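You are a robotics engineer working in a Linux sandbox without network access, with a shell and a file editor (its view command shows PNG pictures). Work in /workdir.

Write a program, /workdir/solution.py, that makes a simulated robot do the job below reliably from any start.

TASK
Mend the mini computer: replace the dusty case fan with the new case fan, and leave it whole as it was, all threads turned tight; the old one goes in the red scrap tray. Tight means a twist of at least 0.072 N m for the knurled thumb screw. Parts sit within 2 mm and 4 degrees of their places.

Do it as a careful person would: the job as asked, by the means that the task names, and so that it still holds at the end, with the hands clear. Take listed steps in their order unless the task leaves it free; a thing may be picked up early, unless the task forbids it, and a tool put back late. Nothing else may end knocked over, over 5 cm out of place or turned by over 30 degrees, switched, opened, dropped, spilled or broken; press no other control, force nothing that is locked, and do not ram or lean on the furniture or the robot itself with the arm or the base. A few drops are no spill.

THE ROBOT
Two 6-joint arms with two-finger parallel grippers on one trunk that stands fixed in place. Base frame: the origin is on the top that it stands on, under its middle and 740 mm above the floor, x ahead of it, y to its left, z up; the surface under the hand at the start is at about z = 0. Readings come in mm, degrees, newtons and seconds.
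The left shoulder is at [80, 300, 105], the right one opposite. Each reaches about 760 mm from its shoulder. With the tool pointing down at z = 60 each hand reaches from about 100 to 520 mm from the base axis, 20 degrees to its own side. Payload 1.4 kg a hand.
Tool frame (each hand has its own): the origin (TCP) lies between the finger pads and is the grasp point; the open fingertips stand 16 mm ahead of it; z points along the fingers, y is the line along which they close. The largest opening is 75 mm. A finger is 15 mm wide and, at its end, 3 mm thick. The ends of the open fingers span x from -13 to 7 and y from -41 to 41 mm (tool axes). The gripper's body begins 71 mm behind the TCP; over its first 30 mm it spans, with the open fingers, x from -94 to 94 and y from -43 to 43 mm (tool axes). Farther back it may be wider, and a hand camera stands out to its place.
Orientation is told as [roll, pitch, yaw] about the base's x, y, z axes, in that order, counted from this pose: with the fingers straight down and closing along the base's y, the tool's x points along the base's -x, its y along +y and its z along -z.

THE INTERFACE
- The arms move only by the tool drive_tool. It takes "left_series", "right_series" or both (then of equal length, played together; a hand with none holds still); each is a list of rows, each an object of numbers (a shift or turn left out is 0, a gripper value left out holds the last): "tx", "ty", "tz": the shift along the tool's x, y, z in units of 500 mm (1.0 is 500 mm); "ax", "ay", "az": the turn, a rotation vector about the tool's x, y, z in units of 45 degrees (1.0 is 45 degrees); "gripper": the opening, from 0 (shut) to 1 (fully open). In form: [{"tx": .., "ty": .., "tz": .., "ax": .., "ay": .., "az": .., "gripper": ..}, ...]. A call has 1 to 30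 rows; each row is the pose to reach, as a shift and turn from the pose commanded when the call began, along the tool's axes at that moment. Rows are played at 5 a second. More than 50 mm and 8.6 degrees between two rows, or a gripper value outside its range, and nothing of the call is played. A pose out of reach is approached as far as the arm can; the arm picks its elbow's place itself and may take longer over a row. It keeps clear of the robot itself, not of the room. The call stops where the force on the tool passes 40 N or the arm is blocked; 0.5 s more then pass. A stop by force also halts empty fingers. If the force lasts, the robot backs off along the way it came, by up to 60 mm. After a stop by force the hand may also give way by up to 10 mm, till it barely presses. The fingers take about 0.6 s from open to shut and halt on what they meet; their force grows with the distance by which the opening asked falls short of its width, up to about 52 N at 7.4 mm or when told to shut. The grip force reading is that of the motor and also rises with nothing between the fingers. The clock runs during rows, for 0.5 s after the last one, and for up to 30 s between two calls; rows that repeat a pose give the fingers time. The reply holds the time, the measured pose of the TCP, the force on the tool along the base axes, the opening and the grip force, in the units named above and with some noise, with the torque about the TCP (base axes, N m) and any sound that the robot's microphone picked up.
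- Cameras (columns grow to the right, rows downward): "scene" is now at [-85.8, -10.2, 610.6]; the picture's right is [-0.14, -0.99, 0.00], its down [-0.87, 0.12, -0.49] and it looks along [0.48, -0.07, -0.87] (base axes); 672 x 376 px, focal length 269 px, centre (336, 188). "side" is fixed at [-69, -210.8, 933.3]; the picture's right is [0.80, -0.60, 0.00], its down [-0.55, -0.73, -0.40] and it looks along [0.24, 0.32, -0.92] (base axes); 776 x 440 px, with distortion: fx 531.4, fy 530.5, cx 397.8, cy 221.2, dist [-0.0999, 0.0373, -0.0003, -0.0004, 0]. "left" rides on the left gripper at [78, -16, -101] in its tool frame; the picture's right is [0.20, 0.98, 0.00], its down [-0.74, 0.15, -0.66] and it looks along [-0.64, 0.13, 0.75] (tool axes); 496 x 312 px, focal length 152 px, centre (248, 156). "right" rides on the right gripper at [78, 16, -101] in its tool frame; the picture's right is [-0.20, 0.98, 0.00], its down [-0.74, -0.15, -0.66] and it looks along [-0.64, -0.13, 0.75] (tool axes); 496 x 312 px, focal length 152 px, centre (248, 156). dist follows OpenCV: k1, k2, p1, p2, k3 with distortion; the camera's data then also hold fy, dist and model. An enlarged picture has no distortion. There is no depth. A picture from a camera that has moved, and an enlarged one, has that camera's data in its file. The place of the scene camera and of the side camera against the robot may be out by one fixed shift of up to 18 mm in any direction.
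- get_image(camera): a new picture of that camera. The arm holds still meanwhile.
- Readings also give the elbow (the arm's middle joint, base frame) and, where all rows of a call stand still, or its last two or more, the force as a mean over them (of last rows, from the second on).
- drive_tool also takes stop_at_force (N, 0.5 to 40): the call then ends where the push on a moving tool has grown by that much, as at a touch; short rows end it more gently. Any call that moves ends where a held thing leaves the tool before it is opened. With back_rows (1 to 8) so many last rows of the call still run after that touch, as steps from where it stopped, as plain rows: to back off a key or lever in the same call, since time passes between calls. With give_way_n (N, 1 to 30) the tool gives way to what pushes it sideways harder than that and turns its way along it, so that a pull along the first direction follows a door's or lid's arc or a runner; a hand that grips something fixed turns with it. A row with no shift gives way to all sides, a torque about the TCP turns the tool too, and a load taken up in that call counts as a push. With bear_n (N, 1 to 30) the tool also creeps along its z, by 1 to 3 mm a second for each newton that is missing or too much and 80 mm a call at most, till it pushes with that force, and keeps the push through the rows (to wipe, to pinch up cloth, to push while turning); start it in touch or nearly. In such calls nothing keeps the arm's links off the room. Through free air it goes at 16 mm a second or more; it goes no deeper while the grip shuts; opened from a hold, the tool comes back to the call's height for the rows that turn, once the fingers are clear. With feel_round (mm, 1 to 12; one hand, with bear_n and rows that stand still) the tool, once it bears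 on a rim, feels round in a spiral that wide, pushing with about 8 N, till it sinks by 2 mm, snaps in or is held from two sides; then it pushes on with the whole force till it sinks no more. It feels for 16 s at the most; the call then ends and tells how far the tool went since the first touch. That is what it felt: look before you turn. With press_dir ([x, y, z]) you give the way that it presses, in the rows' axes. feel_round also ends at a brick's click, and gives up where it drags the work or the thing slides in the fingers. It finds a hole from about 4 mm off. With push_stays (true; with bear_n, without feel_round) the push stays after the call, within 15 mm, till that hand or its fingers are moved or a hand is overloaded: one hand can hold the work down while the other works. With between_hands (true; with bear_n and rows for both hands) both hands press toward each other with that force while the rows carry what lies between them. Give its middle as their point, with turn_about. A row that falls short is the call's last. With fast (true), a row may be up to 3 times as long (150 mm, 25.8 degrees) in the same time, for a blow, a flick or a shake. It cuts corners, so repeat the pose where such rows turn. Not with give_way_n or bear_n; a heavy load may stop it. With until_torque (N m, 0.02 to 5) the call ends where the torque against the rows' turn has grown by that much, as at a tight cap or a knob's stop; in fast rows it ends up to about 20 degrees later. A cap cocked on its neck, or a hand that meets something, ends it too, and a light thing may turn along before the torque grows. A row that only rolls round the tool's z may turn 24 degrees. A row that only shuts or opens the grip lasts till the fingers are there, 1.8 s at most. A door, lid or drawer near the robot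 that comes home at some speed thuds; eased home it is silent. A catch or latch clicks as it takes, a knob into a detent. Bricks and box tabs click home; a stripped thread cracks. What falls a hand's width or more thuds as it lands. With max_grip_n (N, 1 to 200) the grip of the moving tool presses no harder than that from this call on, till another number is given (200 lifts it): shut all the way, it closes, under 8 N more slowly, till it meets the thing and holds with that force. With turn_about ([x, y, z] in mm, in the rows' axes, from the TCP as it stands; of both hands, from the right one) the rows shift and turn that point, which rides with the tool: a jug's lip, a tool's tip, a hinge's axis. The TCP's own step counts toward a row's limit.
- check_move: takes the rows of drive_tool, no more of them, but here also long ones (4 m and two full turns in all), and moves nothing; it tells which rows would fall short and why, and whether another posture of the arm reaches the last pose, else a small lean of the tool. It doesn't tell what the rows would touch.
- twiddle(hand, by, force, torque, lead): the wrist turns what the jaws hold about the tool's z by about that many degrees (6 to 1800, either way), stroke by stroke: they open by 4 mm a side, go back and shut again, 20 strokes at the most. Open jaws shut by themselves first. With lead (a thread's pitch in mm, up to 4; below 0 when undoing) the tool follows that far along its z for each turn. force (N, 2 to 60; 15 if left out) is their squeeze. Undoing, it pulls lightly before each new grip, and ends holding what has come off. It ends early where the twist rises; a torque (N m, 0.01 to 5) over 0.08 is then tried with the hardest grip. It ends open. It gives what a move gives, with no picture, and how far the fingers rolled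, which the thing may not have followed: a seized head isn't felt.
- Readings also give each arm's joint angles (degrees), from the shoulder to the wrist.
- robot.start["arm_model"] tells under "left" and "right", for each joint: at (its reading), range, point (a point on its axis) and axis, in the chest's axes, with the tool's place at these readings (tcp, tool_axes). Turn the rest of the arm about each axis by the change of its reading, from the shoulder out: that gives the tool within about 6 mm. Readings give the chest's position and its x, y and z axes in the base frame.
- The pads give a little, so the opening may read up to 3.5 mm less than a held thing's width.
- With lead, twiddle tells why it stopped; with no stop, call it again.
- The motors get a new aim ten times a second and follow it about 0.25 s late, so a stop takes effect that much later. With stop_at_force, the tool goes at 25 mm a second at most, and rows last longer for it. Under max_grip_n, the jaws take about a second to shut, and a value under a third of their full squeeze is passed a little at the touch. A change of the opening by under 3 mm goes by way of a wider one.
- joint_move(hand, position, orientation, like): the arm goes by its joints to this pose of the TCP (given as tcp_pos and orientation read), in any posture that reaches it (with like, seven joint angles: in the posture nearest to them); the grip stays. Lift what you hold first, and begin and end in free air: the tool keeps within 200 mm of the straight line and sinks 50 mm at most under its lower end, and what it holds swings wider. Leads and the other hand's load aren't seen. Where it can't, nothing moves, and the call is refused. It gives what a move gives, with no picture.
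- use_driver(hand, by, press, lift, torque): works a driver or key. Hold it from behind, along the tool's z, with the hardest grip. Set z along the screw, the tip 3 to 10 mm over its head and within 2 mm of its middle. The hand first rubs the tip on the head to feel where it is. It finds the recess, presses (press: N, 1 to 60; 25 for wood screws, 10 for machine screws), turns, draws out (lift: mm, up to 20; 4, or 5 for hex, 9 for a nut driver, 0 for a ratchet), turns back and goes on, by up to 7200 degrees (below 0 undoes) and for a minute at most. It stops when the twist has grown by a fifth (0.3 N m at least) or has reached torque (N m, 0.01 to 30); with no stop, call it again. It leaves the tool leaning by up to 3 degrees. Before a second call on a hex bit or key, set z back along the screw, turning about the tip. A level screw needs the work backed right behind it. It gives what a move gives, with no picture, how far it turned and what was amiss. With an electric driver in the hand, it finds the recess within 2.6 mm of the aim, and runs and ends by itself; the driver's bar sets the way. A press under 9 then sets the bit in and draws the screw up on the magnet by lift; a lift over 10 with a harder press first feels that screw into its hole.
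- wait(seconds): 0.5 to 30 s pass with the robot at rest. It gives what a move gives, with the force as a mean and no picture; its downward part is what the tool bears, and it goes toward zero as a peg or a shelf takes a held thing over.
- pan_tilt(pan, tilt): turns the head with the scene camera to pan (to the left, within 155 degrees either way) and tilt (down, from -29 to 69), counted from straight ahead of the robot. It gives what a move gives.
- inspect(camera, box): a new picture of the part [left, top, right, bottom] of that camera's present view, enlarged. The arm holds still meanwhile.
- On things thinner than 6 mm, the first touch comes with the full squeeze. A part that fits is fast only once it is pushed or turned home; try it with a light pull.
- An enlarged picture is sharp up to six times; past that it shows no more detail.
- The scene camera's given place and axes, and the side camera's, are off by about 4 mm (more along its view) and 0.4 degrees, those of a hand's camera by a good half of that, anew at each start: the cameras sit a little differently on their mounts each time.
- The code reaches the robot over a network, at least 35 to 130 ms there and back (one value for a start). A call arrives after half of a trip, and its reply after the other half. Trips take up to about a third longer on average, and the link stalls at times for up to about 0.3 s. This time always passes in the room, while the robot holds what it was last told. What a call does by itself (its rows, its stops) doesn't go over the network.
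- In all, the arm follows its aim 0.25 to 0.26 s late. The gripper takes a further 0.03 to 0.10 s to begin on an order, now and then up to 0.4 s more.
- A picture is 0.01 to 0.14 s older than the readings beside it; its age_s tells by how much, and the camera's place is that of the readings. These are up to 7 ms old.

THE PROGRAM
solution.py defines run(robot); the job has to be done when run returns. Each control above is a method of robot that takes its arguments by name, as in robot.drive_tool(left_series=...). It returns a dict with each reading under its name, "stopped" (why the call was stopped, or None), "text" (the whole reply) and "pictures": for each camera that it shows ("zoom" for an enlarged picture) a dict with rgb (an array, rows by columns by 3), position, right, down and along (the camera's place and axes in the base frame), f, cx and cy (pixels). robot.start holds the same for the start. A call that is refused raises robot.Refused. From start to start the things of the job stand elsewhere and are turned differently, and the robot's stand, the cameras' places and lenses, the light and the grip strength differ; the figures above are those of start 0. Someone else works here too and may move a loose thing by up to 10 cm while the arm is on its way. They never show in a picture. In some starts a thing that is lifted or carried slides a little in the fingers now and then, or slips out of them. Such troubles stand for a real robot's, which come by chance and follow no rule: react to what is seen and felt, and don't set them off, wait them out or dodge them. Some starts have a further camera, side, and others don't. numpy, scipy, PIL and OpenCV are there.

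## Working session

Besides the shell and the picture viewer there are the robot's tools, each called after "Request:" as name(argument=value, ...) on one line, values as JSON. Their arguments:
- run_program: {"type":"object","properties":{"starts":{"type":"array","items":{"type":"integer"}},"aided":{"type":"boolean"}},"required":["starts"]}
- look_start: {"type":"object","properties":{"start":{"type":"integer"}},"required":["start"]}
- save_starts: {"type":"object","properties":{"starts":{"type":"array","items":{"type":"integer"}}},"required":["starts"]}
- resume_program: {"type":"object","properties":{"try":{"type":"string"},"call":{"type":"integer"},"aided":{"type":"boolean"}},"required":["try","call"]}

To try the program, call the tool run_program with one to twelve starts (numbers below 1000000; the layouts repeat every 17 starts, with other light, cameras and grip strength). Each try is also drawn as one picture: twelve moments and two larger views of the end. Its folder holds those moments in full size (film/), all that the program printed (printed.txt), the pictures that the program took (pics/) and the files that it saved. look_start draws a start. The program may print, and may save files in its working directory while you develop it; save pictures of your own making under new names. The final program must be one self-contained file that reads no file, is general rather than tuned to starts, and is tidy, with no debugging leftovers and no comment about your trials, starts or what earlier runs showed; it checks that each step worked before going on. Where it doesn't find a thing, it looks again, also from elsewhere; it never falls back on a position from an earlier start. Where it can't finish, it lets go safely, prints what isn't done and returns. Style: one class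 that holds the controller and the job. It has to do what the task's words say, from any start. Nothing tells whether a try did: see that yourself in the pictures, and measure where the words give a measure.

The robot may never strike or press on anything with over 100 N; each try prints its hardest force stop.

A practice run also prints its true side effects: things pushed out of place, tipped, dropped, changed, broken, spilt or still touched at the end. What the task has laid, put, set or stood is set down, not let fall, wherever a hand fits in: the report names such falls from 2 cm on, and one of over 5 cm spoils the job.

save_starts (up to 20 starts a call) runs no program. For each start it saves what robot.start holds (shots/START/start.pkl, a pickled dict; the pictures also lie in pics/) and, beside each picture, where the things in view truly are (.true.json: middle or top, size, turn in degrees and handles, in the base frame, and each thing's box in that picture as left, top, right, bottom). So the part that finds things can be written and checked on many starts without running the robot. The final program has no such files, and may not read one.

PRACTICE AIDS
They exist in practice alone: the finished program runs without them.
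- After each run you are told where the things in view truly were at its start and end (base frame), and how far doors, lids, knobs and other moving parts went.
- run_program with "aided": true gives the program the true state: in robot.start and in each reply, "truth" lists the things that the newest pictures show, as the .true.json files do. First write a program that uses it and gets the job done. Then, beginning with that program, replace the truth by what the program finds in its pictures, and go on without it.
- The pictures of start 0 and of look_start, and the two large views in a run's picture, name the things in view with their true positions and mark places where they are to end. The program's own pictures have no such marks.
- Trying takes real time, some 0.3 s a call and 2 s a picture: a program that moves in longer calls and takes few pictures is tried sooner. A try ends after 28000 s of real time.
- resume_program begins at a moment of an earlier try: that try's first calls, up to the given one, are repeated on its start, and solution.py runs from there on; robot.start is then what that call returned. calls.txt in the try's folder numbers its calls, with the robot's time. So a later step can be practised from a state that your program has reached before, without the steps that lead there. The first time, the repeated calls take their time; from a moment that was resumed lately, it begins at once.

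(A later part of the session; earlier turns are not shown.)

```bash
cd /workdir && for s in 36 42 48 39; do echo == $s; grep -E "SEARCH|search|r110|r20 |STEP" runs/036_start$s/log.txt | awk '/SEARCH/{print; next} /STEP/{next} /r110/{n++; t+=$NF; next} {print $0, "n="n, "t="t; n=0; t=0}' | sed -E 's/ +/ /g' | cut -c1-150 | head -90; done
```

```text
== 36
 14 38 SEARCH lid 
 17 38 fit 17 scene lid r20 share 0.95 hits 430/648 (269.0,27.4,56.7 y-90.2 t0.4) d [-0.4 0. 0.8 0.1 0. 0. ] 1.2s n=3 t=14.5
 17 38 fit 17 scene computer r20 share 0.46 hits 194/420 (258.2,27.6,22.9 y-90.3 t1.0) d [-11.2 0.2 -33. -0.1 -0.8 -0.1] 0.8s n=0 t=0
 18 38 SEARCH scrap tray 
 21 38 fit 21 scene scrap tray r20 share 0.84 hits 99/236 (249.1,-128.8,-11.5 y90.6 t6.1) d [ 24.3 -19.2 -59.4 -22.5 8.4 -7.1] 0.4s n=3 t=3.3
 21 38 SEARCH new fan 
 24 38 fit 24 scene new fan r20 share 0.55 hits 98/180 (281.3,25.5,44.0 y-0.2 t0.8) d [-7.4 0.8 10.1 0.4 2. 0.3] 0.8s n=3 t=4.3
 24 38 fit 24 scene dusty fan r20 share 0.56 hits 106/188 (281.2,25.5,44.1 y-0.2 t0.8) d [-7.4 0.8 10.3 0.4 2. 0.3] 1.0s n=0 t=0
 26 38 fit 26 scene new fan r20 share 0.19 hits 35/272 (14.1,33.2,19.7 y9.3 t25.0) d [ 20.7 1.1 -7. -15.7 -2.3 -0.3] 1.0s n=3 t=4.1
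 26 38 fit 26 scene dusty fan r20 share 0.17 hits 33/280 (-8.7,31.1,19.8 y10.6 t13.8) d [-2.1 -0.9 -6.9 -3.5 6.5 -0.2] 1.0s n=0 t=0
 28 38 fit 28 scene new fan r20 share 0.31 hits 55/272 (294.5,-159.4,-13.4 y6.3 t18.0) d [ 7.4 -4.1 -11.5 12. -13.3 6.4] 0.9s n=3 t=4.3
 28 38 fit 28 scene dusty fan r20 share 0.30 hits 56/280 (284.1,-152.1,7.8 y-5.0 t17.0) d [-3. 3.2 9.7 -4.2 16.9 -4.6] 0.8s n=0 t=0
 30 38 fit 30 scene new fan r20 share 0.98 hits 176/272 (237.0,195.4,-2.3 y-26.7 t0.2) d [-0.4 -0.1 0.9 0.3 -0.4 0.1] 1.0s n=3 t=4
 30 38 fit 30 scene dusty fan r20 share 0.86 hits 162/280 (236.9,195.3,-2.3 y-26.7 t0.2) d [-0.5 -0.2 0.9 0.3 -0.4 0. ] 0.9s n=0 t=0
 204 529 SEARCH lid 
 207 529 fit 207 scene lid r20 share 0.30 hits 135/648 (401.3,-68.4,52.4 y76.8 t10.0) d [-0.4 0.2 -0.1 -0.3 -0.5 0. ] 1.1s n=7 t=31.9
 207 529 fit 207 scene computer r20 share 0.33 hits 134/420 (411.7,-75.4,33.3 y76.8 t9.3) d [ 10. -6.8 -19.3 0.5 -0.8 0.1] 0.7s n=0 t=0
 209 529 fit 209 scene lid r20 share 0.27 hits 120/648 (206.8,10.2,28.7 y81.5 t40.7) d [18.1 3.7 -2.2 1.8 0.2 -0.2] 0.9s n=7 t=30.9
 209 529 fit 209 scene computer r20 share 0.23 hits 83/420 (174.4,8.3,19.9 y80.9 t41.7) d [-14.2 1.8 -11. 1. 1.2 -0. ] 0.6s n=0 t=0
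 211 529 fit 211 scene lid r20 share 0.18 hits 81/648 (227.4,-399.9,25.1 y111.3 t47.9) d [ 4.5 -6.8 -9.1 -12.3 -5.9 -3.7] 1.0s n=7 t=30.7
 211 529 fit 211 scene computer r20 share 0.22 hits 91/420 (237.5,-401.2,9.2 y110.6 t37.4) d [ 14.6 -8.2 -25. -1.8 -1.4 0.1] 0.7s n=0 t=0
 213 529 fit 213 scene lid r20 share 0.44 hits 200/648 (300.0,32.5,7.6 y-0.6 t5.6) d [ 2.3 0.8 -2.7 0.1 -0.3 -0. ] 1.1s n=7 t=31.1
 213 529 fit 213 scene computer r20 share 0.70 hits 294/420 (272.4,29.2,0.6 y0.2 t0.3) d [-25.3 -2.6 -9.7 1.4 5.5 0.7] 0.7s n=0 t=0
 215 529 fit 215 scene lid r20 share 0.44 hits 199/648 (513.9,-85.2,41.3 y74.3 t29.5) d [-6. 13.1 6. 0.7 0.3 0.5] 1.2s n=7 t=32.1
 215 529 fit 215 scene computer r20 share 0.35 hits 147/420 (505.9,-97.8,25.6 y73.8 t27.3) d [-14.1 0.6 -9.7 -0.3 -1.9 0.2] 0.8s n=0 t=0
 217 529 fit 217 scene lid r20 share 0.25 hits 114/648 (112.7,-283.5,-20.2 y89.4 t6.3) d [ 3.8 -9.7 -19.2 -3.4 0.1 -0.8] 0.7s n=7 t=33.7
 217 529 fit 217 scene computer r20 share 0.23 hits 98/420 (104.8,-249.2,-12.5 y89.9 t9.4) d [ -4.1 24.7 -11.5 2.4 -0.9 0.4] 0.4s n=0 t=0
 219 529 fit 219 scene lid r20 share 0.28 hits 126/648 (268.0,34.1,16.3 y-179.0 t14.4) d [ 29.6 4.1 -18.4 -1.5 -5. -1.1] 1.0s n=7 t=26.8
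 219 529 fit 219 scene computer r20 share 0.37 hits 128/420 (259.1,22.8,1.2 y-178.1 t10.6) d [ 20.7 -7.2 -33.5 4.1 -0.9 -1.1] 0.7s n=0 t=0
 221 529 fit 221 scene lid r20 share 0.45 hits 202/648 (544.5,-322.7,32.9 y-0.1 t41.2) d [ 2.7 0.9 -2.3 0.1 0. 0.1] 0.9s n=7 t=31.4
 221 529 fit 221 scene computer r20 share 0.10 hits 44/420 (525.2,-336.9,29.4 y2.4 t41.6) d [-16.6 -13.4 -5.8 1.8 0.4 2.6] 0.7s n=0 t=0
 223 529 fit 223 scene lid r20 share 0.38 hits 171/648 (552.8,-8.1,10.3 y-87.7 t28.4) d [ 11.1 0.8 -10.2 -0.3 -0.2 -0. ] 1.0s n=7 t=30.8
 223 529 fit 223 scene computer r20 share 0.35 hits 146/420 (513.4,-6.4,22.4 y-87.5 t27.7) d [-28.3 2.5 1.9 -0.1 -0.9 0.1] 0.6s n=0 t=0
 225 529 fit 225 scene lid r20 share 0.35 hits 99/648 (342.6,-548.6,48.7 y-1.5 t2.4) d [ 0.6 -9.8 -4.2 -4.6 2.2 -1.9] 0.9s n=7 t=31.3
 225 529 fit 225 scene computer r20 share 0.23 hits 57/420 (328.3,-533.4,43.7 y2.7 t4.2) d [-13.8 5.4 -9.3 0.7 -2. 2.2] 0.5s n=0 t=0
 227 529 fit 227 scene lid r20 share 0.30 hits 134/648 (259.4,363.8,35.1 y-177.8 t5.5) d [ 3.2 -0.6 -6.2 0.3 0.3 -0.5] 0.8s n=7 t=26.4
 227 529 fit 227 scene computer r20 share 0.28 hits 117/420 (232.9,369.9,21.5 y-176.3 t8.9) d [-23.3 5.5 -19.7 3.5 1.7 1.2] 0.7s n=0 t=0
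 229 529 fit 229 scene lid r20 share 0.30 hits 137/648 (225.7,-540.4,6.8 y-160.1 t30.7) d [ 9.5 17.1 -18.6 21.6 -5.3 11.6] 0.8s n=7 t=30.2
 229 529 fit 229 scene computer r20 share 0.20 hits 50/420 (214.4,-520.6,23.8 y-165.4 t16.6) d [-1.8 36.9 -1.6 7.8 -2.2 8.8] 0.6s n=0 t=0
 231 529 fit 231 scene lid r20 share 0.30 hits 136/648 (110.1,310.8,-2.0 y179.8 t9.5) d [-0.3 -0.9 1.4 0.2 -0. 0.1] 1.0s n=7 t=32.7
 231 529 fit 231 scene computer r20 share 0.24 hits 100/420 (110.8,300.8,-30.5 y179.2 t9.0) d [ 0.4 -10.8 -27.2 -1.9 0.6 -0.5] 0.7s n=0 t=0
 233 529 fit 233 scene lid r20 share 0.28 hits 125/648 (519.1,-400.7,35.5 y63.1 t31.1) d [-4.3 2.3 2.7 0.2 -0.6 0.5] 0.9s n=7 t=28.9
 233 529 fit 233 scene computer r20 share 0.14 hits 57/420 (486.1,-383.9,38.8 y51.3 t32.6) d [-37.3 19.2 6. -7.6 -0.5 -8.3] 0.5s n=0 t=0
 235 529 fit 235 scene lid r20 share 0.39 hits 177/648 (581.6,246.3,2.1 y13.1 t31.3) d [ 13.9 5.7 -12. -0.3 -0.3 0.1] 0.8s n=7 t=29.8
 235 529 fit 235 scene computer r20 share 0.36 hits 106/420 (581.9,247.1,21.9 y20.1 t32.6) d [14.2 6.5 7.9 3.8 0.2 6.8] 0.6s n=0 t=0
 239 1006 fit 239 left lid r20 share 0.28 hits 77/648 (588.2,127.4,36.0 y102.1 t29.4) d [-0.9 -1.2 0. 0. 0.6 0.1] 0.8s n=7 t=30.2
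 239 1006 fit 239 left computer r20 share 0.17 hits 43/420 (586.1,170.7,18.9 y109.5 t25.8) d [ -3. 42.2 -17. 17.9 -11.2 2.3] 0.5s n=0 t=0
 241 1006 fit 241 left lid r20 share 0.30 hits 110/648 (457.1,181.6,32.8 y76.8 t24.5) d [ 5.6 -2.3 1.4 2.2 1.9 0.2] 0.8s n=7 t=28.2
 241 1006 fit 241 left computer r20 share 0.34 hits 86/420 (443.0,182.1,22.9 y78.2 t27.4) d [-8.5 -1.7 -8.5 0.7 -1.4 1.4] 0.6s n=0 t=0
 243 1006 fit 243 left lid r20 share 0.30 hits 111/648 (459.5,182.4,36.2 y77.7 t33.4) d [ 6.7 -2. 2.5 0.1 -0.6 0.1] 0.8s n=7 t=28.9
 243 1006 fit 243 left computer r20 share 0.35 hits 87/420 (449.8,178.7,18.7 y78.4 t30.2) d [ -3. -5.6 -14.9 3.5 -0. 2.2] 0.6s n=0 t=0
 247 1102 fit 247 left lid r20 share 0.39 hits 175/648 (280.2,-3.1,-17.9 y0.8 t7.9) d [ -0.1 -7.4 -18.1 2.7 -0.1 0.1] 0.9s n=7 t=31.9
 247 1102 fit 247 left computer r20 share 0.59 hits 222/420 (274.4,34.2,-6.2 y0.4 t2.6) d [-5.8 29.8 -6.5 -2.7 0.1 -0.2] 0.6s n=0 t=0
 249 1102 fit 249 left lid r20 share 0.30 hits 82/648 (219.3,-126.3,34.9 y-79.7 t28.6) d [ 0.1 -0.6 0.3 -0. 0. 0.1] 0.8s n=7 t=31.3
 249 1102 fit 249 left computer r20 share 0.07 hits 18/420 (210.5,-130.4,36.8 y-85.0 t27.4) d [-8.6 -4.7 2.3 -1.9 -3.9 -5.5] 0.5s n=0 t=0
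 251 1102 fit 251 left lid r20 share 0.23 hits 85/648 (415.2,-342.4,38.8 y31.7 t29.3) d [-14.9 4.5 3.7 -0.5 -3.9 9.6] 0.9s n=7 t=31.8
 251 1102 fit 251 left computer r20 share 0.21 hits 54/420 (396.2,-338.4,13.2 y38.4 t29.6) d [-33.9 8.4 -22. 0.3 -5.9 15.3] 0.5s n=0 t=0
 253 1102 fit 253 left lid r20 share 0.43 hits 194/648 (277.2,21.4,37.4 y0.3 t0.4) d [-0.2 0.7 1. -0. 0.1 -0. ] 0.9s n=7 t=33.3
 253 1102 fit 253 left computer r20 share 0.49 hits 204/420 (272.6,32.1,11.1 y-0.0 t4.1) d [ -4.9 11.4 -25.4 -4.4 1. -0.4] 0.6s n=0 t=0
 255 1102 fit 255 left lid r20 share 0.31 hits 83/648 (482.0,-105.0,36.2 y38.2 t27.5) d [-4.4 0.2 1.6 -1.1 -1.2 0.2] 0.9s n=7 t=31.4
 255 1102 fit 255 left computer r20 share 0.21 hits 54/420 (450.3,-102.8,15.3 y33.2 t34.0) d [-36.1 2.3 -19.3 6.7 6. -4.3] 0.5s n=0 t=0
 257 1102 fit 257 left lid r20 share 0.23 hits 70/648 (423.0,-423.5,53.0 y177.9 t1.5) d [-0.4 -0.2 0.1 0.7 -0.4 0.9] 0.8s n=7 t=31
 257 1102 fit 257 left computer r20 share 0.04 hits 9/420 (395.2,-429.9,46.6 y-176.6 t7.4) d [-28.1 -6.5 -6.3 -5.5 -0.2 6.3] 0.5s n=0 t=0
 259 1102 fit 259 left lid r20 share 0.35 hits 101/648 (461.4,80.3,31.0 y165.9 t20.9) d [ 7.9 -1.9 0.5 -2. 4.1 -1.1] 0.9s n=7 t=32.6
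 259 1102 fit 259 left computer r20 share 0.32 hits 100/420 (445.8,82.0,22.8 y166.9 t23.5) d [-7.7 -0.2 -7.7 1.4 -2.2 0.9] 0.6s n=0 t=0
 261 1102 fit 261 left lid r20 share 0.33 hits 151/648 (501.8,208.2,-11.4 y-29.1 t45.8) d [ 49.7 3.5 -51.6 -0.7 -11.1 12.7] 0.9s n=7 t=27.8
 261 1102 fit 261 left computer r20 share 0.18 hits 64/420 (449.0,194.2,22.0 y-31.3 t40.3) d [ -3.2 -10.5 -18.2 2.2 -2.9 5.3] 0.7s n=0 t=0
 263 1102 fit 263 left lid r20 share 0.27 hits 74/648 (520.5,-487.7,34.7 y3.9 t34.5) d [ 0.2 -0.1 0.1 0. -0. -0. ] 0.6s n=7 t=26.1
 263 1102 fit 263 left computer r20 share 0.00 hits 0/420 (527.4,-486.4,37.9 y6.6 t36.6) d [ 7. 1.1 3.4 -4. 1.8 2.7] 0.5s n=0 t=0
 265 1102 fit 265 left lid r20 share 0.30 hits 120/648 (454.8,231.1,38.3 y76.6 t21.0) d [ 2.4 -0.6 -1.8 0.6 -0.7 -0.2] 0.7s n=7 t=29.6
 265 1102 fit 265 left computer r20 share 0.28 hits 71/420 (443.7,248.7,32.5 y76.6 t20.8) d [-8.7 17. -7.6 0.6 -1.1 -0.2] 0.5s n=0 t=0
 269 1415 fit 269 left lid r20 share 0.44 hits 193/648 (304.0,2.9,-29.0 y-177.4 t6.3) d [ 9.5 22.4 -25.4 4.7 1.1 2.1] 0.8s n=7 t=30
 269 1415 fit 269 left computer r20 share 0.35 hits 120/420 (283.4,2.6,-14.6 y-178.5 t4.5) d [-11.1 22.1 -11. 2.3 -1.6 0.9] 0.6s n=0 t=0
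 271 1415 fit 271 left lid r20 share 0.26 hits 117/648 (31.4,-235.7,29.4 y-90.0 t0.3) d [ -0.1 -10.9 -2.2 1.3 1.3 -0.7] 0.8s n=7 t=30
 271 1415 fit 271 left computer r20 share 0.25 hits 90/420 (20.3,-221.1,30.6 y-89.1 t1.0) d [-11.3 3.8 -0.9 0.2 0.6 0.2] 0.6s n=0 t=0
 273 1415 fit 273 left lid r20 share 0.23 hits 96/648 (296.7,-128.4,23.2 y119.2 t39.3) d [-21.7 4.8 -8.8 -3.4 -9.7 13.2] 0.9s n=7 t=29
 273 1415 fit 273 left computer r20 share 0.01 hits 4/420 (316.1,-128.5,27.8 y103.8 t40.2) d [-2.3 4.7 -4.2 -3.1 0.4 -0.9] 0.5s n=0 t=0
 275 1415 fit 275 left lid r20 share 0.39 hits 172/648 (265.0,34.4,63.0 y88.7 t6.3) d [-7.6 6.4 7.5 0.6 0.1 0. ] 0.7s n=7 t=25.4
 275 1415 fit 275 left computer r20 share 0.50 hits 177/420 (250.2,40.4,43.3 y88.9 t5.4) d [-22.5 12.4 -12.2 0.6 -0.8 0.2] 0.7s n=0 t=0
 277 1415 fit 277 left lid r20 share 0.30 hits 95/648 (507.3,-125.1,-3.4 y144.0 t3.2) d [ 0.8 -1.6 -2.4 0. 0.9 -0.3] 0.7s n=7 t=28.3
 277 1415 fit 277 left computer r20 share 0.17 hits 42/420 (481.9,-116.4,-8.8 y144.6 t22.7) d [-24.6 7.1 -7.8 -20.1 3.6 2.1] 0.4s n=0 t=0
 279 1415 fit 279 left lid r20 share 0.26 hits 120/648 (34.0,-280.0,36.3 y2.6 t4.8) d [ 0.2 2.3 0.7 -0.2 -0.5 0.2] 0.9s n=7 t=25.5
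 279 1415 fit 279 left computer r20 share 0.16 hits 64/420 (25.4,-282.1,21.2 y-0.4 t12.1) d [ -8.5 0.2 -14.4 13.1 9.9 -2.3] 0.5s n=0 t=0
 281 1415 fit 281 left lid r20 share 0.20 hits 83/648 (195.7,-22.8,26.2 y120.6 t48.2) d [ 5.1 6.7 -4.8 9.7 -0.8 7.7] 0.8s n=7 t=27.7
 281 1415 fit 281 left computer r20 share 0.21 hits 75/420 (205.9,0.2,1.3 y118.2 t47.9) d [ 15.3 29.7 -29.6 10. -1.5 5.2] 0.6s n=0 t=0
 283 1415 fit 283 left lid r20 share 0.14 hits 58/648 (367.4,-198.9,27.3 y-129.4 t12.2) d [-6.1 3.4 -0.4 1.6 3.8 -1.1] 0.8s n=7 t=26.5
 283 1415 fit 283 left computer r20 share 0.18 hits 44/420 (357.6,-180.6,34.2 y-125.1 t7.1) d [-16. 21.7 6.4 -10.2 -4.5 3.3] 0.5s n=0 t=0
 285 1415 fit 285 left lid r20 share 0.27 hits 123/648 (489.1,118.3,-17.7 y75.5 t9.8) d [ 18.3 -6.2 -18.1 0.2 1.2 -0.4] 0.7s n=7 t=26.4
 285 1415 fit 285 left computer r20 share 0.15 hits 63/420 (443.6,122.8,-15.8 y75.0 t13.0) d [-27.2 -1.7 -16.2 0. 5.9 -0.8] 0.6s n=0 t=0
 287 1415 fit 287 left lid r20 share 0.38 hits 171/648 (337.2,187.2,52.4 y-9.1 t44.0) d [-14.3 0.1 14.3 -0.2 -0. -0.1] 0.8s n=7 t=27.5
== 42
 14 38 SEARCH lid 
 17 38 fit 17 scene lid r20 share 0.94 hits 423/648 (269.7,77.0,54.4 y90.3 t0.4) d [-0.4 -0.1 0.4 0.2 0.3 0. ] 1.3s n=3 t=15.4
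 17 38 fit 17 scene computer r20 share 0.45 hits 188/420 (258.0,72.6,23.8 y90.2 t2.0) d [-12. -4.4 -30.1 -1.3 -0.2 -0.2] 0.9s n=0 t=0
 18 38 SEARCH scrap tray 
 21 38 fit 21 scene scrap tray r20 share 0.93 hits 110/236 (246.4,-123.2,-1.6 y0.8 t2.5) d [ 4.6 -1.7 -7.4 1.6 -4.2 0.9] 0.5s n=3 t=3.2
 21 38 SEARCH new fan 
 24 38 fit 24 scene new fan r20 share 0.53 hits 96/180 (275.1,79.9,51.3 y0.6 t2.3) d [-3.7 -0.2 5.6 1.9 1.2 1.2] 1.1s n=3 t=4.5
 24 38 fit 24 scene dusty fan r20 share 0.55 hits 103/188 (275.4,80.0,51.0 y0.7 t2.3) d [-3.5 -0.1 5.3 2.1 1.1 1.3] 1.1s n=0 t=0
 26 38 fit 26 scene new fan r20 share 0.96 hits 172/272 (115.0,11.9,-0.2 y44.1 t1.0) d [ 0.8 0. -1.5 -0.3 -1.3 -0. ] 1.0s n=3 t=4.6
 26 38 fit 26 scene dusty fan r20 share 0.88 hits 165/280 (114.9,11.9,0.2 y44.1 t1.1) d [ 0.7 0. -1.1 -0.3 -1.5 -0. ] 1.0s n=0 t=0
 203 524 SEARCH lid 
 206 524 fit 206 scene lid r20 share 0.93 hits 421/648 (291.7,-179.1,20.9 y-1.3 t16.1) d [ 14.2 -11.4 -23.5 2.3 -3. 1. ] 1.2s n=7 t=29
 206 524 fit 206 scene computer r20 share 0.15 hits 62/420 (255.7,-158.8,37.2 y-2.9 t15.5) d [-21.8 8.9 -7.2 -1.1 1.4 0.4] 0.8s n=0 t=0
 514 902 SEARCH new fan 
 517 902 fit 517 scene new fan r20 share 0.67 hits 72/272 (184.1,63.6,54.3 y-18.5 t1.1) d [ 0.3 0.2 -0.3 0.9 -0.3 -0. ] 1.0s n=7 t=10.5
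 517 902 fit 517 scene dusty fan r20 share 0.65 hits 73/280 (183.0,63.1,56.7 y-18.4 t0.8) d [-0.9 -0.3 2. 0.3 -0.2 0.2] 1.1s n=0 t=0
 519 902 fit 519 scene new fan r20 share 0.29 hits 53/272 (47.0,215.9,34.4 y3.6 t16.9) d [16.8 0.8 -2. -0.1 -5. -1.1] 1.2s n=7 t=10.4
 519 902 fit 519 scene dusty fan r20 share 0.28 hits 53/280 (47.2,216.0,34.6 y3.8 t20.4) d [17. 0.8 -1.8 0.8 -1.6 -0.3] 1.1s n=0 t=0
 521 902 fit 521 scene new fan r20 share 0.75 hits 136/180 (232.9,-113.9,3.7 y0.7 t0.2) d [ 5. -1.6 -8.9 -1.4 -1. -0.3] 1.0s n=7 t=10.4
 521 902 fit 521 scene dusty fan r20 share 0.97 hits 183/188 (232.9,-113.9,3.9 y0.8 t0.1) d [ 4.9 -1.6 -8.7 -1.2 -1.1 -0.2] 1.0s n=0 t=0
 523 902 fit 523 scene new fan r20 share 0.54 hits 97/180 (242.5,305.3,41.6 y0.4 t1.0) d [-3.5 -3.9 6.5 -1.5 -0. -0.3] 0.7s n=7 t=8.9
 523 902 fit 523 scene dusty fan r20 share 0.48 hits 90/188 (243.1,305.7,40.7 y0.3 t0.8) d [-2.9 -3.5 5.6 -1.7 -0.1 -0.4] 0.8s n=0 t=0
 525 902 fit 525 scene new fan r20 share 0.50 hits 91/272 (313.9,100.1,2.3 y1.8 t4.1) d [-3.4 -0.3 1. -1.2 9.6 1.3] 0.9s n=7 t=7.5
 525 902 fit 525 scene dusty fan r20 share 0.44 hits 83/188 (311.1,101.1,4.7 y2.1 t7.1) d [-6.3 0.7 3.5 -0.8 12.6 1.8] 0.9s n=0 t=0
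 527 902 fit 527 scene new fan r20 share 0.28 hits 50/272 (54.9,-215.4,30.6 y-2.0 t19.8) d [18.3 -1.8 -6.5 -0.6 -2.3 0.4] 0.9s n=7 t=7.7
 527 902 fit 527 scene dusty fan r20 share 0.28 hits 52/280 (53.8,-214.1,34.8 y-2.1 t20.9) d [17.2 -0.5 -2.3 -0.8 -1.1 0.1] 0.9s n=0 t=0
 529 902 fit 529 scene new fan r20 share 0.31 hits 57/272 (31.7,275.0,35.6 y-3.2 t24.3) d [-0. -0.4 0.4 0.8 -0.8 0.3] 0.9s n=7 t=8.8
 529 902 fit 529 scene dusty fan r20 share 0.31 hits 57/280 (28.6,266.1,53.9 y-3.7 t26.6) d [-3.1 -9.3 18.7 -1.5 -0.7 -0.2] 0.9s n=0 t=0
 531 902 fit 531 scene new fan r20 share 0.50 hits 90/272 (403.1,-11.0,86.2 y-31.0 t15.4) d [-30.4 0.1 31.5 -0. 3.8 -2.9] 1.0s n=7 t=9.9
 531 902 fit 531 scene dusty fan r20 share 0.44 hits 83/280 (402.9,-11.0,86.4 y-31.0 t15.4) d [-30.5 0. 31.7 0. 3.8 -2.9] 1.0s n=0 t=0
 533 902 fit 533 scene new fan r20 share 0.50 hits 91/180 (279.1,289.8,68.2 y-3.3 t7.2) d [-43.3 -31.9 55.3 -10.7 -13.3 -7.3] 0.7s n=7 t=9.4
 533 902 fit 533 scene dusty fan r20 share 0.33 hits 61/188 (307.0,319.7,15.8 y2.9 t8.1) d [-15.4 -2.1 2.9 -1.6 -1. -0.9] 0.8s n=0 t=0
 535 902 fit 535 scene new fan r20 share 0.56 hits 101/272 (304.8,-316.2,-30.3 y0.0 t0.1) d [ 12.8 -10.1 -22.1 -1.1 -0.2 -0.1] 0.8s n=7 t=8
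 535 902 fit 535 scene dusty fan r20 share 0.58 hits 109/280 (304.8,-316.2,-30.3 y0.0 t0.1) d [ 12.8 -10.1 -22.1 -1.1 -0.2 -0.1] 0.8s n=0 t=0
 537 902 fit 537 scene new fan r20 share 0.45 hits 80/180 (229.4,495.7,37.8 y4.4 t30.9) d [-0.9 -2.8 3. -0.5 -0.8 -0.7] 0.8s n=7 t=8.9
 537 902 fit 537 scene dusty fan r20 share 0.45 hits 85/188 (211.8,500.7,31.8 y1.8 t30.7) d [-18.6 2.3 -3. -0.3 -2.4 -2.3] 0.8s n=0 t=0
 539 902 fit 539 scene new fan r20 share 0.31 hits 55/272 (36.1,-261.9,57.7 y5.7 t29.6) d [-3.7 10.3 20.4 1.4 -1.9 -0.5] 0.9s n=7 t=8.9
 539 902 fit 539 scene dusty fan r20 share 0.29 hits 55/280 (39.4,-270.4,39.4 y5.2 t27.3) d [-0.4 1.7 2.1 -1.1 -2.1 -1. ] 1.0s n=0 t=0
 541 902 fit 541 scene new fan r20 share 0.32 hits 57/272 (134.5,394.8,88.0 y-18.8 t33.4) d [-19.7 -40.4 52.1 -5.5 -2.8 1.4] 0.8s n=7 t=8.2
 541 902 fit 541 scene dusty fan r20 share 0.29 hits 54/280 (135.9,399.3,85.2 y-19.7 t35.0) d [-18.3 -35.8 49.2 -7.2 -0. -0.7] 0.8s n=0 t=0
 543 902 fit 543 scene new fan r20 share 0.52 hits 94/272 (300.0,-312.6,-23.3 y0.8 t2.5) d [ 0.5 -28.7 -61.9 -11.7 22.6 -4.9] 1.0s n=7 t=9.5
 543 902 fit 543 scene dusty fan r20 share 0.40 hits 75/188 (276.1,-289.2,27.2 y10.5 t21.4) d [-23.5 -5.2 -11.4 3.3 12.4 4.8] 0.9s n=0 t=0
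 545 902 fit 545 scene new fan r20 share 0.47 hits 84/180 (306.9,502.2,56.9 y-22.3 t31.4) d [-21.2 -25.3 27.1 -1.3 -0.8 -0.5] 0.8s n=7 t=9
 545 902 fit 545 scene dusty fan r20 share 0.45 hits 85/188 (306.9,502.1,57.0 y-22.3 t31.4) d [-21.2 -25.4 27.1 -1.3 -0.8 -0.5] 0.9s n=0 t=0
 549 1079 fit 549 left new fan r20 share 0.45 hits 81/180 (310.7,333.9,25.3 y3.7 t14.3) d [-2.3 1. 2.4 3.7 -1.4 1.3] 0.8s n=7 t=9
 549 1079 fit 549 left dusty fan r20 share 0.41 hits 77/188 (310.7,333.8,24.7 y3.5 t14.1) d [-2.3 1. 1.7 4.2 -0.6 1.1] 0.9s n=0 t=0
 551 1079 fit 551 left new fan r20 share 0.45 hits 73/272 (423.0,175.4,39.9 y31.7 t23.4) d [-3.4 2.8 3.2 -0.4 1. -0.1] 0.8s n=7 t=8
 551 1079 fit 551 left dusty fan r20 share 0.40 hits 68/280 (411.1,184.2,53.2 y33.9 t27.1) d [-15.2 11.6 16.5 0.4 8.9 1.1] 0.8s n=0 t=0
 553 1079 fit 553 left new fan r20 share 0.45 hits 81/180 (310.7,334.1,25.2 y3.7 t14.0) d [-2. 1. 2.9 2. 3.7 1.2] 0.8s n=7 t=8
 553 1079 fit 553 left dusty fan r20 share 0.41 hits 78/188 (310.6,334.2,24.8 y3.4 t13.8) d [-2.1 1. 2.5 2.7 4.7 1.1] 0.8s n=0 t=0
 555 1079 fit 555 left new fan r20 share 0.48 hits 86/180 (202.4,559.8,-22.8 y-0.3 t2.1) d [ -1.5 19. -26.3 5.6 -2.9 -1.6] 0.7s n=7 t=8.2
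 555 1079 fit 555 left dusty fan r20 share 0.47 hits 89/188 (201.9,563.7,-25.9 y0.6 t6.4) d [ -2. 22.9 -29.4 -2.5 -1.2 -0.7] 0.7s n=0 t=0
 557 1079 fit 557 left new fan r20 share 0.16 hits 28/272 (154.6,441.4,25.7 y-1.6 t32.7) d [11.6 11.7 -8. 3.9 2.7 3. ] 0.9s n=7 t=8.2
 557 1079 fit 557 left dusty fan r20 share 0.21 hits 29/188 (164.4,404.3,24.5 y-0.2 t24.0) d [ 21.4 -25.3 -9.3 -5.1 -5.2 0.1] 0.8s n=0 t=0
 559 1079 fit 559 left new fan r20 share 0.45 hits 81/180 (314.6,564.4,-26.3 y2.7 t6.7) d [ -1.4 17.1 -23.5 6.2 2.6 1.3] 0.8s n=7 t=8.7
 559 1079 fit 559 left dusty fan r20 share 0.45 hits 84/188 (314.7,564.5,-26.6 y2.8 t6.9) d [ -1.4 17.3 -23.7 6.2 2.7 1.4] 0.9s n=0 t=0
 563 1145 fit 563 left new fan r20 share 0.81 hits 131/180 (184.0,64.7,53.8 y-18.4 t0.6) d [-0.3 1.3 1.6 -0.1 0.1 -0. ] 0.8s n=7 t=9.2
 563 1145 fit 563 left dusty fan r20 share 0.73 hits 124/188 (184.0,65.1,54.3 y-18.4 t0.8) d [-0.3 1.7 2.1 0.1 0.3 -0.1] 0.9s n=0 t=0
 685 1290 SEARCH air duct 
 688 1290 fit 688 scene air duct r20 share 0.90 hits 179/199 (283.2,272.1,11.4 y-4.7 t18.4) d [ 3.5 2.6 -5.5 0.2 -0.7 -0.4] 0.8s n=7 t=28.4
 835 1517 SEARCH lid 
 838 1517 fit 838 scene lid r20 share 0.99 hits 446/648 (289.5,-302.2,-1.5 y0.5 t0.1) d [-2. 1.7 3. 0.1 0.1 0.1] 1.1s n=7 t=32.5
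 838 1517 fit 838 scene computer r20 share 0.46 hits 195/420 (284.8,-298.8,-42.3 y0.5 t0.0) d [ -6.6 5.1 -37.8 0.1 0.1 0.1] 0.8s n=0 t=0
== 48
 18 47 SEARCH lid 
 21 47 fit 21 scene lid r20 share 0.99 hits 447/648 (205.6,-14.9,54.3 y0.4 t0.5) d [-0.1 -0. 0.2 -0.2 0. -0.1] 1.1s n=3 t=14.5
 21 47 fit 21 scene computer r20 share 0.49 hits 206/420 (195.8,-15.0,21.1 y0.4 t0.2) d [ -9.9 -0.1 -33. -0.2 -0.6 -0.1] 0.8s n=0 t=0
 22 47 SEARCH scrap tray 
 25 47 fit 25 scene scrap tray r20 share 0.51 hits 60/236 (373.3,-9.7,48.7 y-3.2 t5.3) d [18.7 -0.3 21.8 0.2 2. -0.1] 0.5s n=3 t=3.3
 27 47 fit 27 scene scrap tray r20 share 0.23 hits 27/236 (-9.5,-1.7,8.7 y-78.6 t36.9) d [ 9.3 -4.5 -12.2 -22.3 28.9 11.4] 0.4s n=3 t=3.2
 29 47 fit 29 scene scrap tray r20 share 0.99 hits 117/236 (182.4,-213.1,4.8 y0.3 t0.6) d [-7. 5.7 11.4 -6.2 5.5 -2.6] 0.4s n=3 t=3
 29 47 SEARCH new fan 
 32 47 fit 32 scene new fan r20 share 0.54 hits 98/180 (219.1,-14.1,42.8 y0.4 t1.1) d [-2. 0.6 11.3 -0.1 -9.3 0. ] 1.0s n=3 t=4.3
 32 47 fit 32 scene dusty fan r20 share 0.57 hits 107/188 (219.1,-14.1,42.8 y0.4 t1.0) d [-1.9 0.6 11.3 -0.1 -9.4 0. ] 1.0s n=0 t=0
 34 47 fit 34 scene new fan r20 share 0.27 hits 49/180 (2.9,12.4,46.9 y2.2 t11.2) d [-2.8 -1.3 18.1 -5.4 6.1 0.2] 0.8s n=3 t=4.2
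 34 47 fit 34 scene dusty fan r20 share 0.27 hits 51/188 (3.9,13.8,39.2 y0.6 t3.2) d [-1.8 0. 10.5 1.4 1.3 -0.9] 1.0s n=0 t=0
 36 47 fit 36 scene new fan r20 share 0.52 hits 93/272 (337.5,-115.7,81.6 y-38.0 t18.6) d [-17.1 3.7 19.8 -0.4 2.4 -1.4] 0.8s n=3 t=4.4
 36 47 fit 36 scene dusty fan r20 share 0.45 hits 85/280 (336.6,-115.6,82.7 y-37.9 t18.6) d [-18.1 3.9 20.8 -0.2 2.4 -1.3] 0.7s n=0 t=0
 38 47 fit 38 scene new fan r20 share 0.98 hits 177/272 (134.9,206.9,-2.2 y-67.9 t0.3) d [-0.2 -0.1 0.5 0. -0.4 -0.1] 0.9s n=3 t=4
 38 47 fit 38 scene dusty fan r20 share 0.89 hits 168/280 (134.8,206.8,-2.0 y-67.9 t0.3) d [-0.2 -0.2 0.6 0. -0.5 -0.1] 0.8s n=0 t=0
 521 887 SEARCH new fan 
 524 887 fit 524 scene new fan r20 share 0.79 hits 142/272 (175.3,119.8,5.3 y13.8 t2.5) d [ 0.3 0.5 -0.9 1.8 0.6 0.6] 0.8s n=7 t=10
 524 887 fit 524 scene dusty fan r20 share 0.69 hits 131/280 (176.3,120.3,3.2 y13.4 t2.0) d [ 1.4 1. -3. 0.9 -0.7 0.2] 0.9s n=0 t=0
 526 887 fit 526 scene new fan r20 share 0.28 hits 50/272 (11.0,-11.8,70.6 y2.5 t52.8) d [-9.7 -1. 38.1 10.5 -4.9 0.2] 1.0s n=7 t=9.7
 526 887 fit 526 scene dusty fan r20 share 0.26 hits 50/280 (10.8,-10.6,72.3 y1.2 t48.3) d [-9.9 0.1 39.7 6.1 -3.9 0.4] 1.0s n=0 t=0
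 528 887 fit 528 scene new fan r20 share 0.49 hits 88/272 (241.9,-21.2,34.8 y7.6 t28.2) d [-1.7 0.9 2.7 5.6 2. 3.9] 1.0s n=7 t=10
 528 887 fit 528 scene dusty fan r20 share 0.49 hits 92/280 (245.8,-22.4,27.0 y3.8 t17.1) d [ 2.3 -0.3 -5.1 -1.1 11.5 0.5] 1.0s n=0 t=0
 530 887 fit 530 scene new fan r20 share 0.40 hits 71/180 (218.3,317.9,26.0 y-1.9 t8.1) d [-1.2 -1.2 2. -0.5 -0.7 -0.3] 0.5s n=7 t=9.4
 530 887 fit 530 scene dusty fan r20 share 0.36 hits 68/188 (235.1,335.6,-1.9 y0.8 t1.9) d [ 15.7 16.6 -25.9 3.6 4.3 2.1] 0.6s n=0 t=0
 532 887 fit 532 scene new fan r20 share 0.57 hits 103/180 (298.6,-2.5,-32.1 y1.8 t12.7) d [ 23.5 -2.8 -41.2 -3.1 8.8 0.5] 0.8s n=7 t=6.8
 532 887 fit 532 scene dusty fan r20 share 0.53 hits 99/188 (249.4,-1.5,44.4 y2.1 t19.5) d [-25.6 -1.8 35.3 -2.8 15.6 1. ] 0.8s n=0 t=0
 534 887 fit 534 scene new fan r20 share 0.54 hits 97/180 (15.7,-105.8,40.8 y-0.8 t1.2) d [ 1.3 -0.7 -2.5 -2.6 -3.2 0.1] 0.6s n=7 t=7.6
 534 887 fit 534 scene dusty fan r20 share 0.52 hits 98/188 (16.0,-105.9,39.7 y-0.8 t1.0) d [ 1.5 -0.9 -3.6 -2.5 -3.5 0.1] 0.7s n=0 t=0
 536 887 fit 536 scene new fan r20 share 0.32 hits 58/272 (55.4,301.6,40.9 y-14.2 t36.0) d [-1.4 -3.7 6.5 -0.6 -0. 0. ] 0.8s n=7 t=7.6
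 536 887 fit 536 scene dusty fan r20 share 0.43 hits 81/280 (40.7,261.1,109.6 y-15.2 t40.9) d [-16.2 -44.2 75.2 -5.6 1. -0.8] 0.8s n=0 t=0
 538 887 fit 538 scene new fan r20 share 0.52 hits 94/272 (350.7,-112.8,82.3 y-36.8 t18.4) d [-17.8 3.2 20.1 0.3 1.8 -0.6] 0.9s n=7 t=9.8
 538 887 fit 538 scene dusty fan r20 share 0.45 hits 85/280 (352.8,-113.1,80.0 y-36.9 t18.2) d [-15.8 2.9 17.8 0.1 1.7 -0.7] 0.8s n=0 t=0
 540 887 fit 540 scene new fan r20 share 0.23 hits 41/272 (320.3,345.0,-1.4 y-21.4 t10.0) d [ 0.4 1.6 -1.6 2.5 1.7 0.9] 0.8s n=7 t=10.2
 540 887 fit 540 scene dusty fan r20 share 0.21 hits 39/280 (319.5,340.3,8.9 y-16.0 t3.5) d [-0.3 -3.1 8.7 -6.6 -0.2 5.7] 0.8s n=0 t=0
 542 887 fit 542 scene new fan r20 share 0.59 hits 107/272 (304.4,-417.1,-28.4 y0.1 t0.1) d [ 13.8 -14.2 -23.6 -0.3 -0.1 -0. ] 0.8s n=7 t=8.7
 542 887 fit 542 scene dusty fan r20 share 0.60 hits 113/280 (304.4,-417.1,-28.3 y0.1 t0.1) d [ 13.8 -14.2 -23.6 -0.3 -0.1 -0. ] 0.8s n=0 t=0
 544 887 fit 544 scene new fan r20 share 0.45 hits 82/272 (193.1,411.1,48.1 y-1.5 t7.3) d [-0.4 -0.1 0.1 -0. -2.4 -1.6] 0.8s n=7 t=8.9
 544 887 fit 544 scene dusty fan r20 share 0.41 hits 77/280 (200.0,420.6,36.3 y-0.0 t5.0) d [ 6.4 9.4 -11.6 1.9 -0.8 -0.4] 0.8s n=0 t=0
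 546 887 fit 546 scene new fan r20 share 0.29 hits 52/272 (48.2,-211.7,43.2 y-1.4 t22.5) d [-2.1 2.4 7.7 -1.3 1.5 -0.1] 1.0s n=7 t=8.5
 546 887 fit 546 scene dusty fan r20 share 0.28 hits 54/280 (48.0,-211.4,44.0 y-1.4 t22.6) d [-2.3 2.6 8.5 -1.1 1.7 -0.1] 0.9s n=0 t=0
 548 887 fit 548 scene new fan r20 share 0.28 hits 51/272 (71.2,357.3,-10.9 y-10.5 t16.5) d [ 3.1 5.2 -11.8 -5.2 -3.8 -2.5] 0.7s n=7 t=9.2
 548 887 fit 548 scene dusty fan r20 share 0.28 hits 53/280 (70.9,356.5,-9.5 y-10.5 t16.3) d [ 2.8 4.5 -10.4 -4.9 -3.7 -2.4] 0.8s n=0 t=0
 550 887 fit 550 scene new fan r20 share 0.60 hits 107/272 (304.5,-417.2,-28.4 y0.2 t0.0) d [ 14.2 -14.8 -24.1 -0.2 -0.6 0. ] 0.8s n=7 t=8.6
 550 887 fit 550 scene dusty fan r20 share 0.60 hits 112/188 (296.0,-408.4,-13.5 y0.1 t0.4) d [ 5.8 -6. -9.2 -0.4 -0.3 -0. ] 0.9s n=0 t=0
 552 887 fit 552 scene new fan r20 share 0.43 hits 78/272 (280.0,476.3,-12.7 y3.0 t1.8) d [ 1.5 29. -13. 4.8 -2.7 -2. ] 0.9s n=7 t=9.3
 552 887 fit 552 scene dusty fan r20 share 0.44 hits 82/280 (314.9,453.5,-0.8 y3.2 t3.1) d [36.4 6.1 -1.1 6.6 -2.3 -1.9] 0.9s n=0 t=0
 693 1196 SEARCH air duct 
 696 1196 fit 696 scene air duct r20 share 0.97 hits 176/199 (191.5,-32.5,45.2 y-1.4 t15.8) d [ 0.7 -0.1 -1.4 -0.2 0. 0. ] 0.8s n=7 t=28.9
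== 39
 14 38 SEARCH lid 
 17 38 fit 17 scene lid r20 share 0.99 hits 448/648 (274.2,-72.3,63.7 y90.1 t0.1) d [ 0. 0. 0.1 -0. 0. -0. ] 1.1s n=3 t=15
 17 38 fit 17 scene computer r20 share 0.48 hits 203/420 (263.0,-70.5,30.8 y90.1 t0.5) d [-11.2 1.8 -32.7 -0. -0.6 0. ] 0.8s n=0 t=0
 18 38 SEARCH scrap tray 
 21 38 fit 21 scene scrap tray r20 share 0.34 hits 40/236 (294.1,-42.3,45.7 y89.8 t25.0) d [26.5 5.1 3.5 24. 1.8 -1.1] 0.5s n=3 t=3.1
 23 38 fit 23 scene scrap tray r20 share 0.19 hits 23/236 (-9.1,-13.2,24.1 y91.0 t22.8) d [ -5.5 -12.7 -1.1 19.7 7.3 13.3] 0.5s n=3 t=3.2
 25 38 fit 25 scene scrap tray r20 share 0.99 hits 117/236 (247.8,-271.1,3.2 y-0.0 t0.2) d [-1.4 1.5 2. 0.8 -0.6 0.3] 0.5s n=3 t=3.3
 25 38 SEARCH new fan 
 28 38 fit 28 scene new fan r20 share 0.98 hits 176/272 (138.7,11.8,-2.7 y44.0 t0.9) d [ 0.3 0. -0.3 -0.1 -0.7 -0. ] 0.9s n=3 t=4.5
 28 38 fit 28 scene dusty fan r20 share 0.90 hits 169/280 (138.6,11.8,-2.5 y44.0 t1.0) d [ 0.2 0. -0.1 -0. -0.8 0. ] 1.0s n=0 t=0
 701 1031 SEARCH air duct 
 704 1031 fit 704 scene air duct r20 share 0.98 hits 194/199 (256.7,-11.3,58.0 y-0.6 t0.4) d [ 0.7 0. -1.1 -0. -0.1 0.1] 0.6s n=7 t=27
 875 1258 SEARCH lid 
 878 1258 fit 878 scene lid r20 share 0.88 hits 398/648 (295.5,-310.8,23.2 y-87.7 t5.7) d [-2.5 1.9 3.7 0.5 0.3 0. ] 1.0s n=7 t=27.1
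 878 1258 fit 878 scene computer r20 share 0.39 hits 165/420 (287.1,-304.0,-17.7 y-87.6 t5.7) d [-11. 8.7 -37.1 0.6 0.3 0.1] 0.7s n=0 t=0
 881 1258 SEARCH scrap tray 
 884 1258 fit 884 scene scrap tray r20 share 0.58 hits 68/236 (252.1,-265.2,2.8 y0.9 t0.2) d [-0.9 0.7 0.8 0.3 -0.2 -0. ] 0.4s n=7 t=5.9
 886 1258 fit 886 scene scrap tray r20 share 0.32 hits 38/236 (142.6,-247.1,30.3 y-21.5 t38.4) d [ 1.1 7.1 -2.7 -3.1 1.3 -3.3] 0.4s n=7 t=6.4
 888 1258 fit 888 scene scrap tray r20 share 0.40 hits 47/236 (360.7,-643.3,30.2 y-97.2 t12.9) d [-16.4 4.4 -5.6 19.2 6. -8.6] 0.4s n=7 t=6.5
 890 1258 fit 890 scene scrap tray r20 share 0.63 hits 75/236 (289.9,-85.5,12.5 y1.1 t1.7) d [ 24.6 1.5 -1.1 3.2 -11.6 2. ] 0.4s n=7 t=6.9
 892 1258 fit 892 scene scrap tray r20 share 0.89 hits 105/236 (440.4,-250.5,48.2 y-84.6 t63.9) d [-0.3 0.5 0.6 0.7 -0.6 1. ] 0.4s n=7 t=6.7
```

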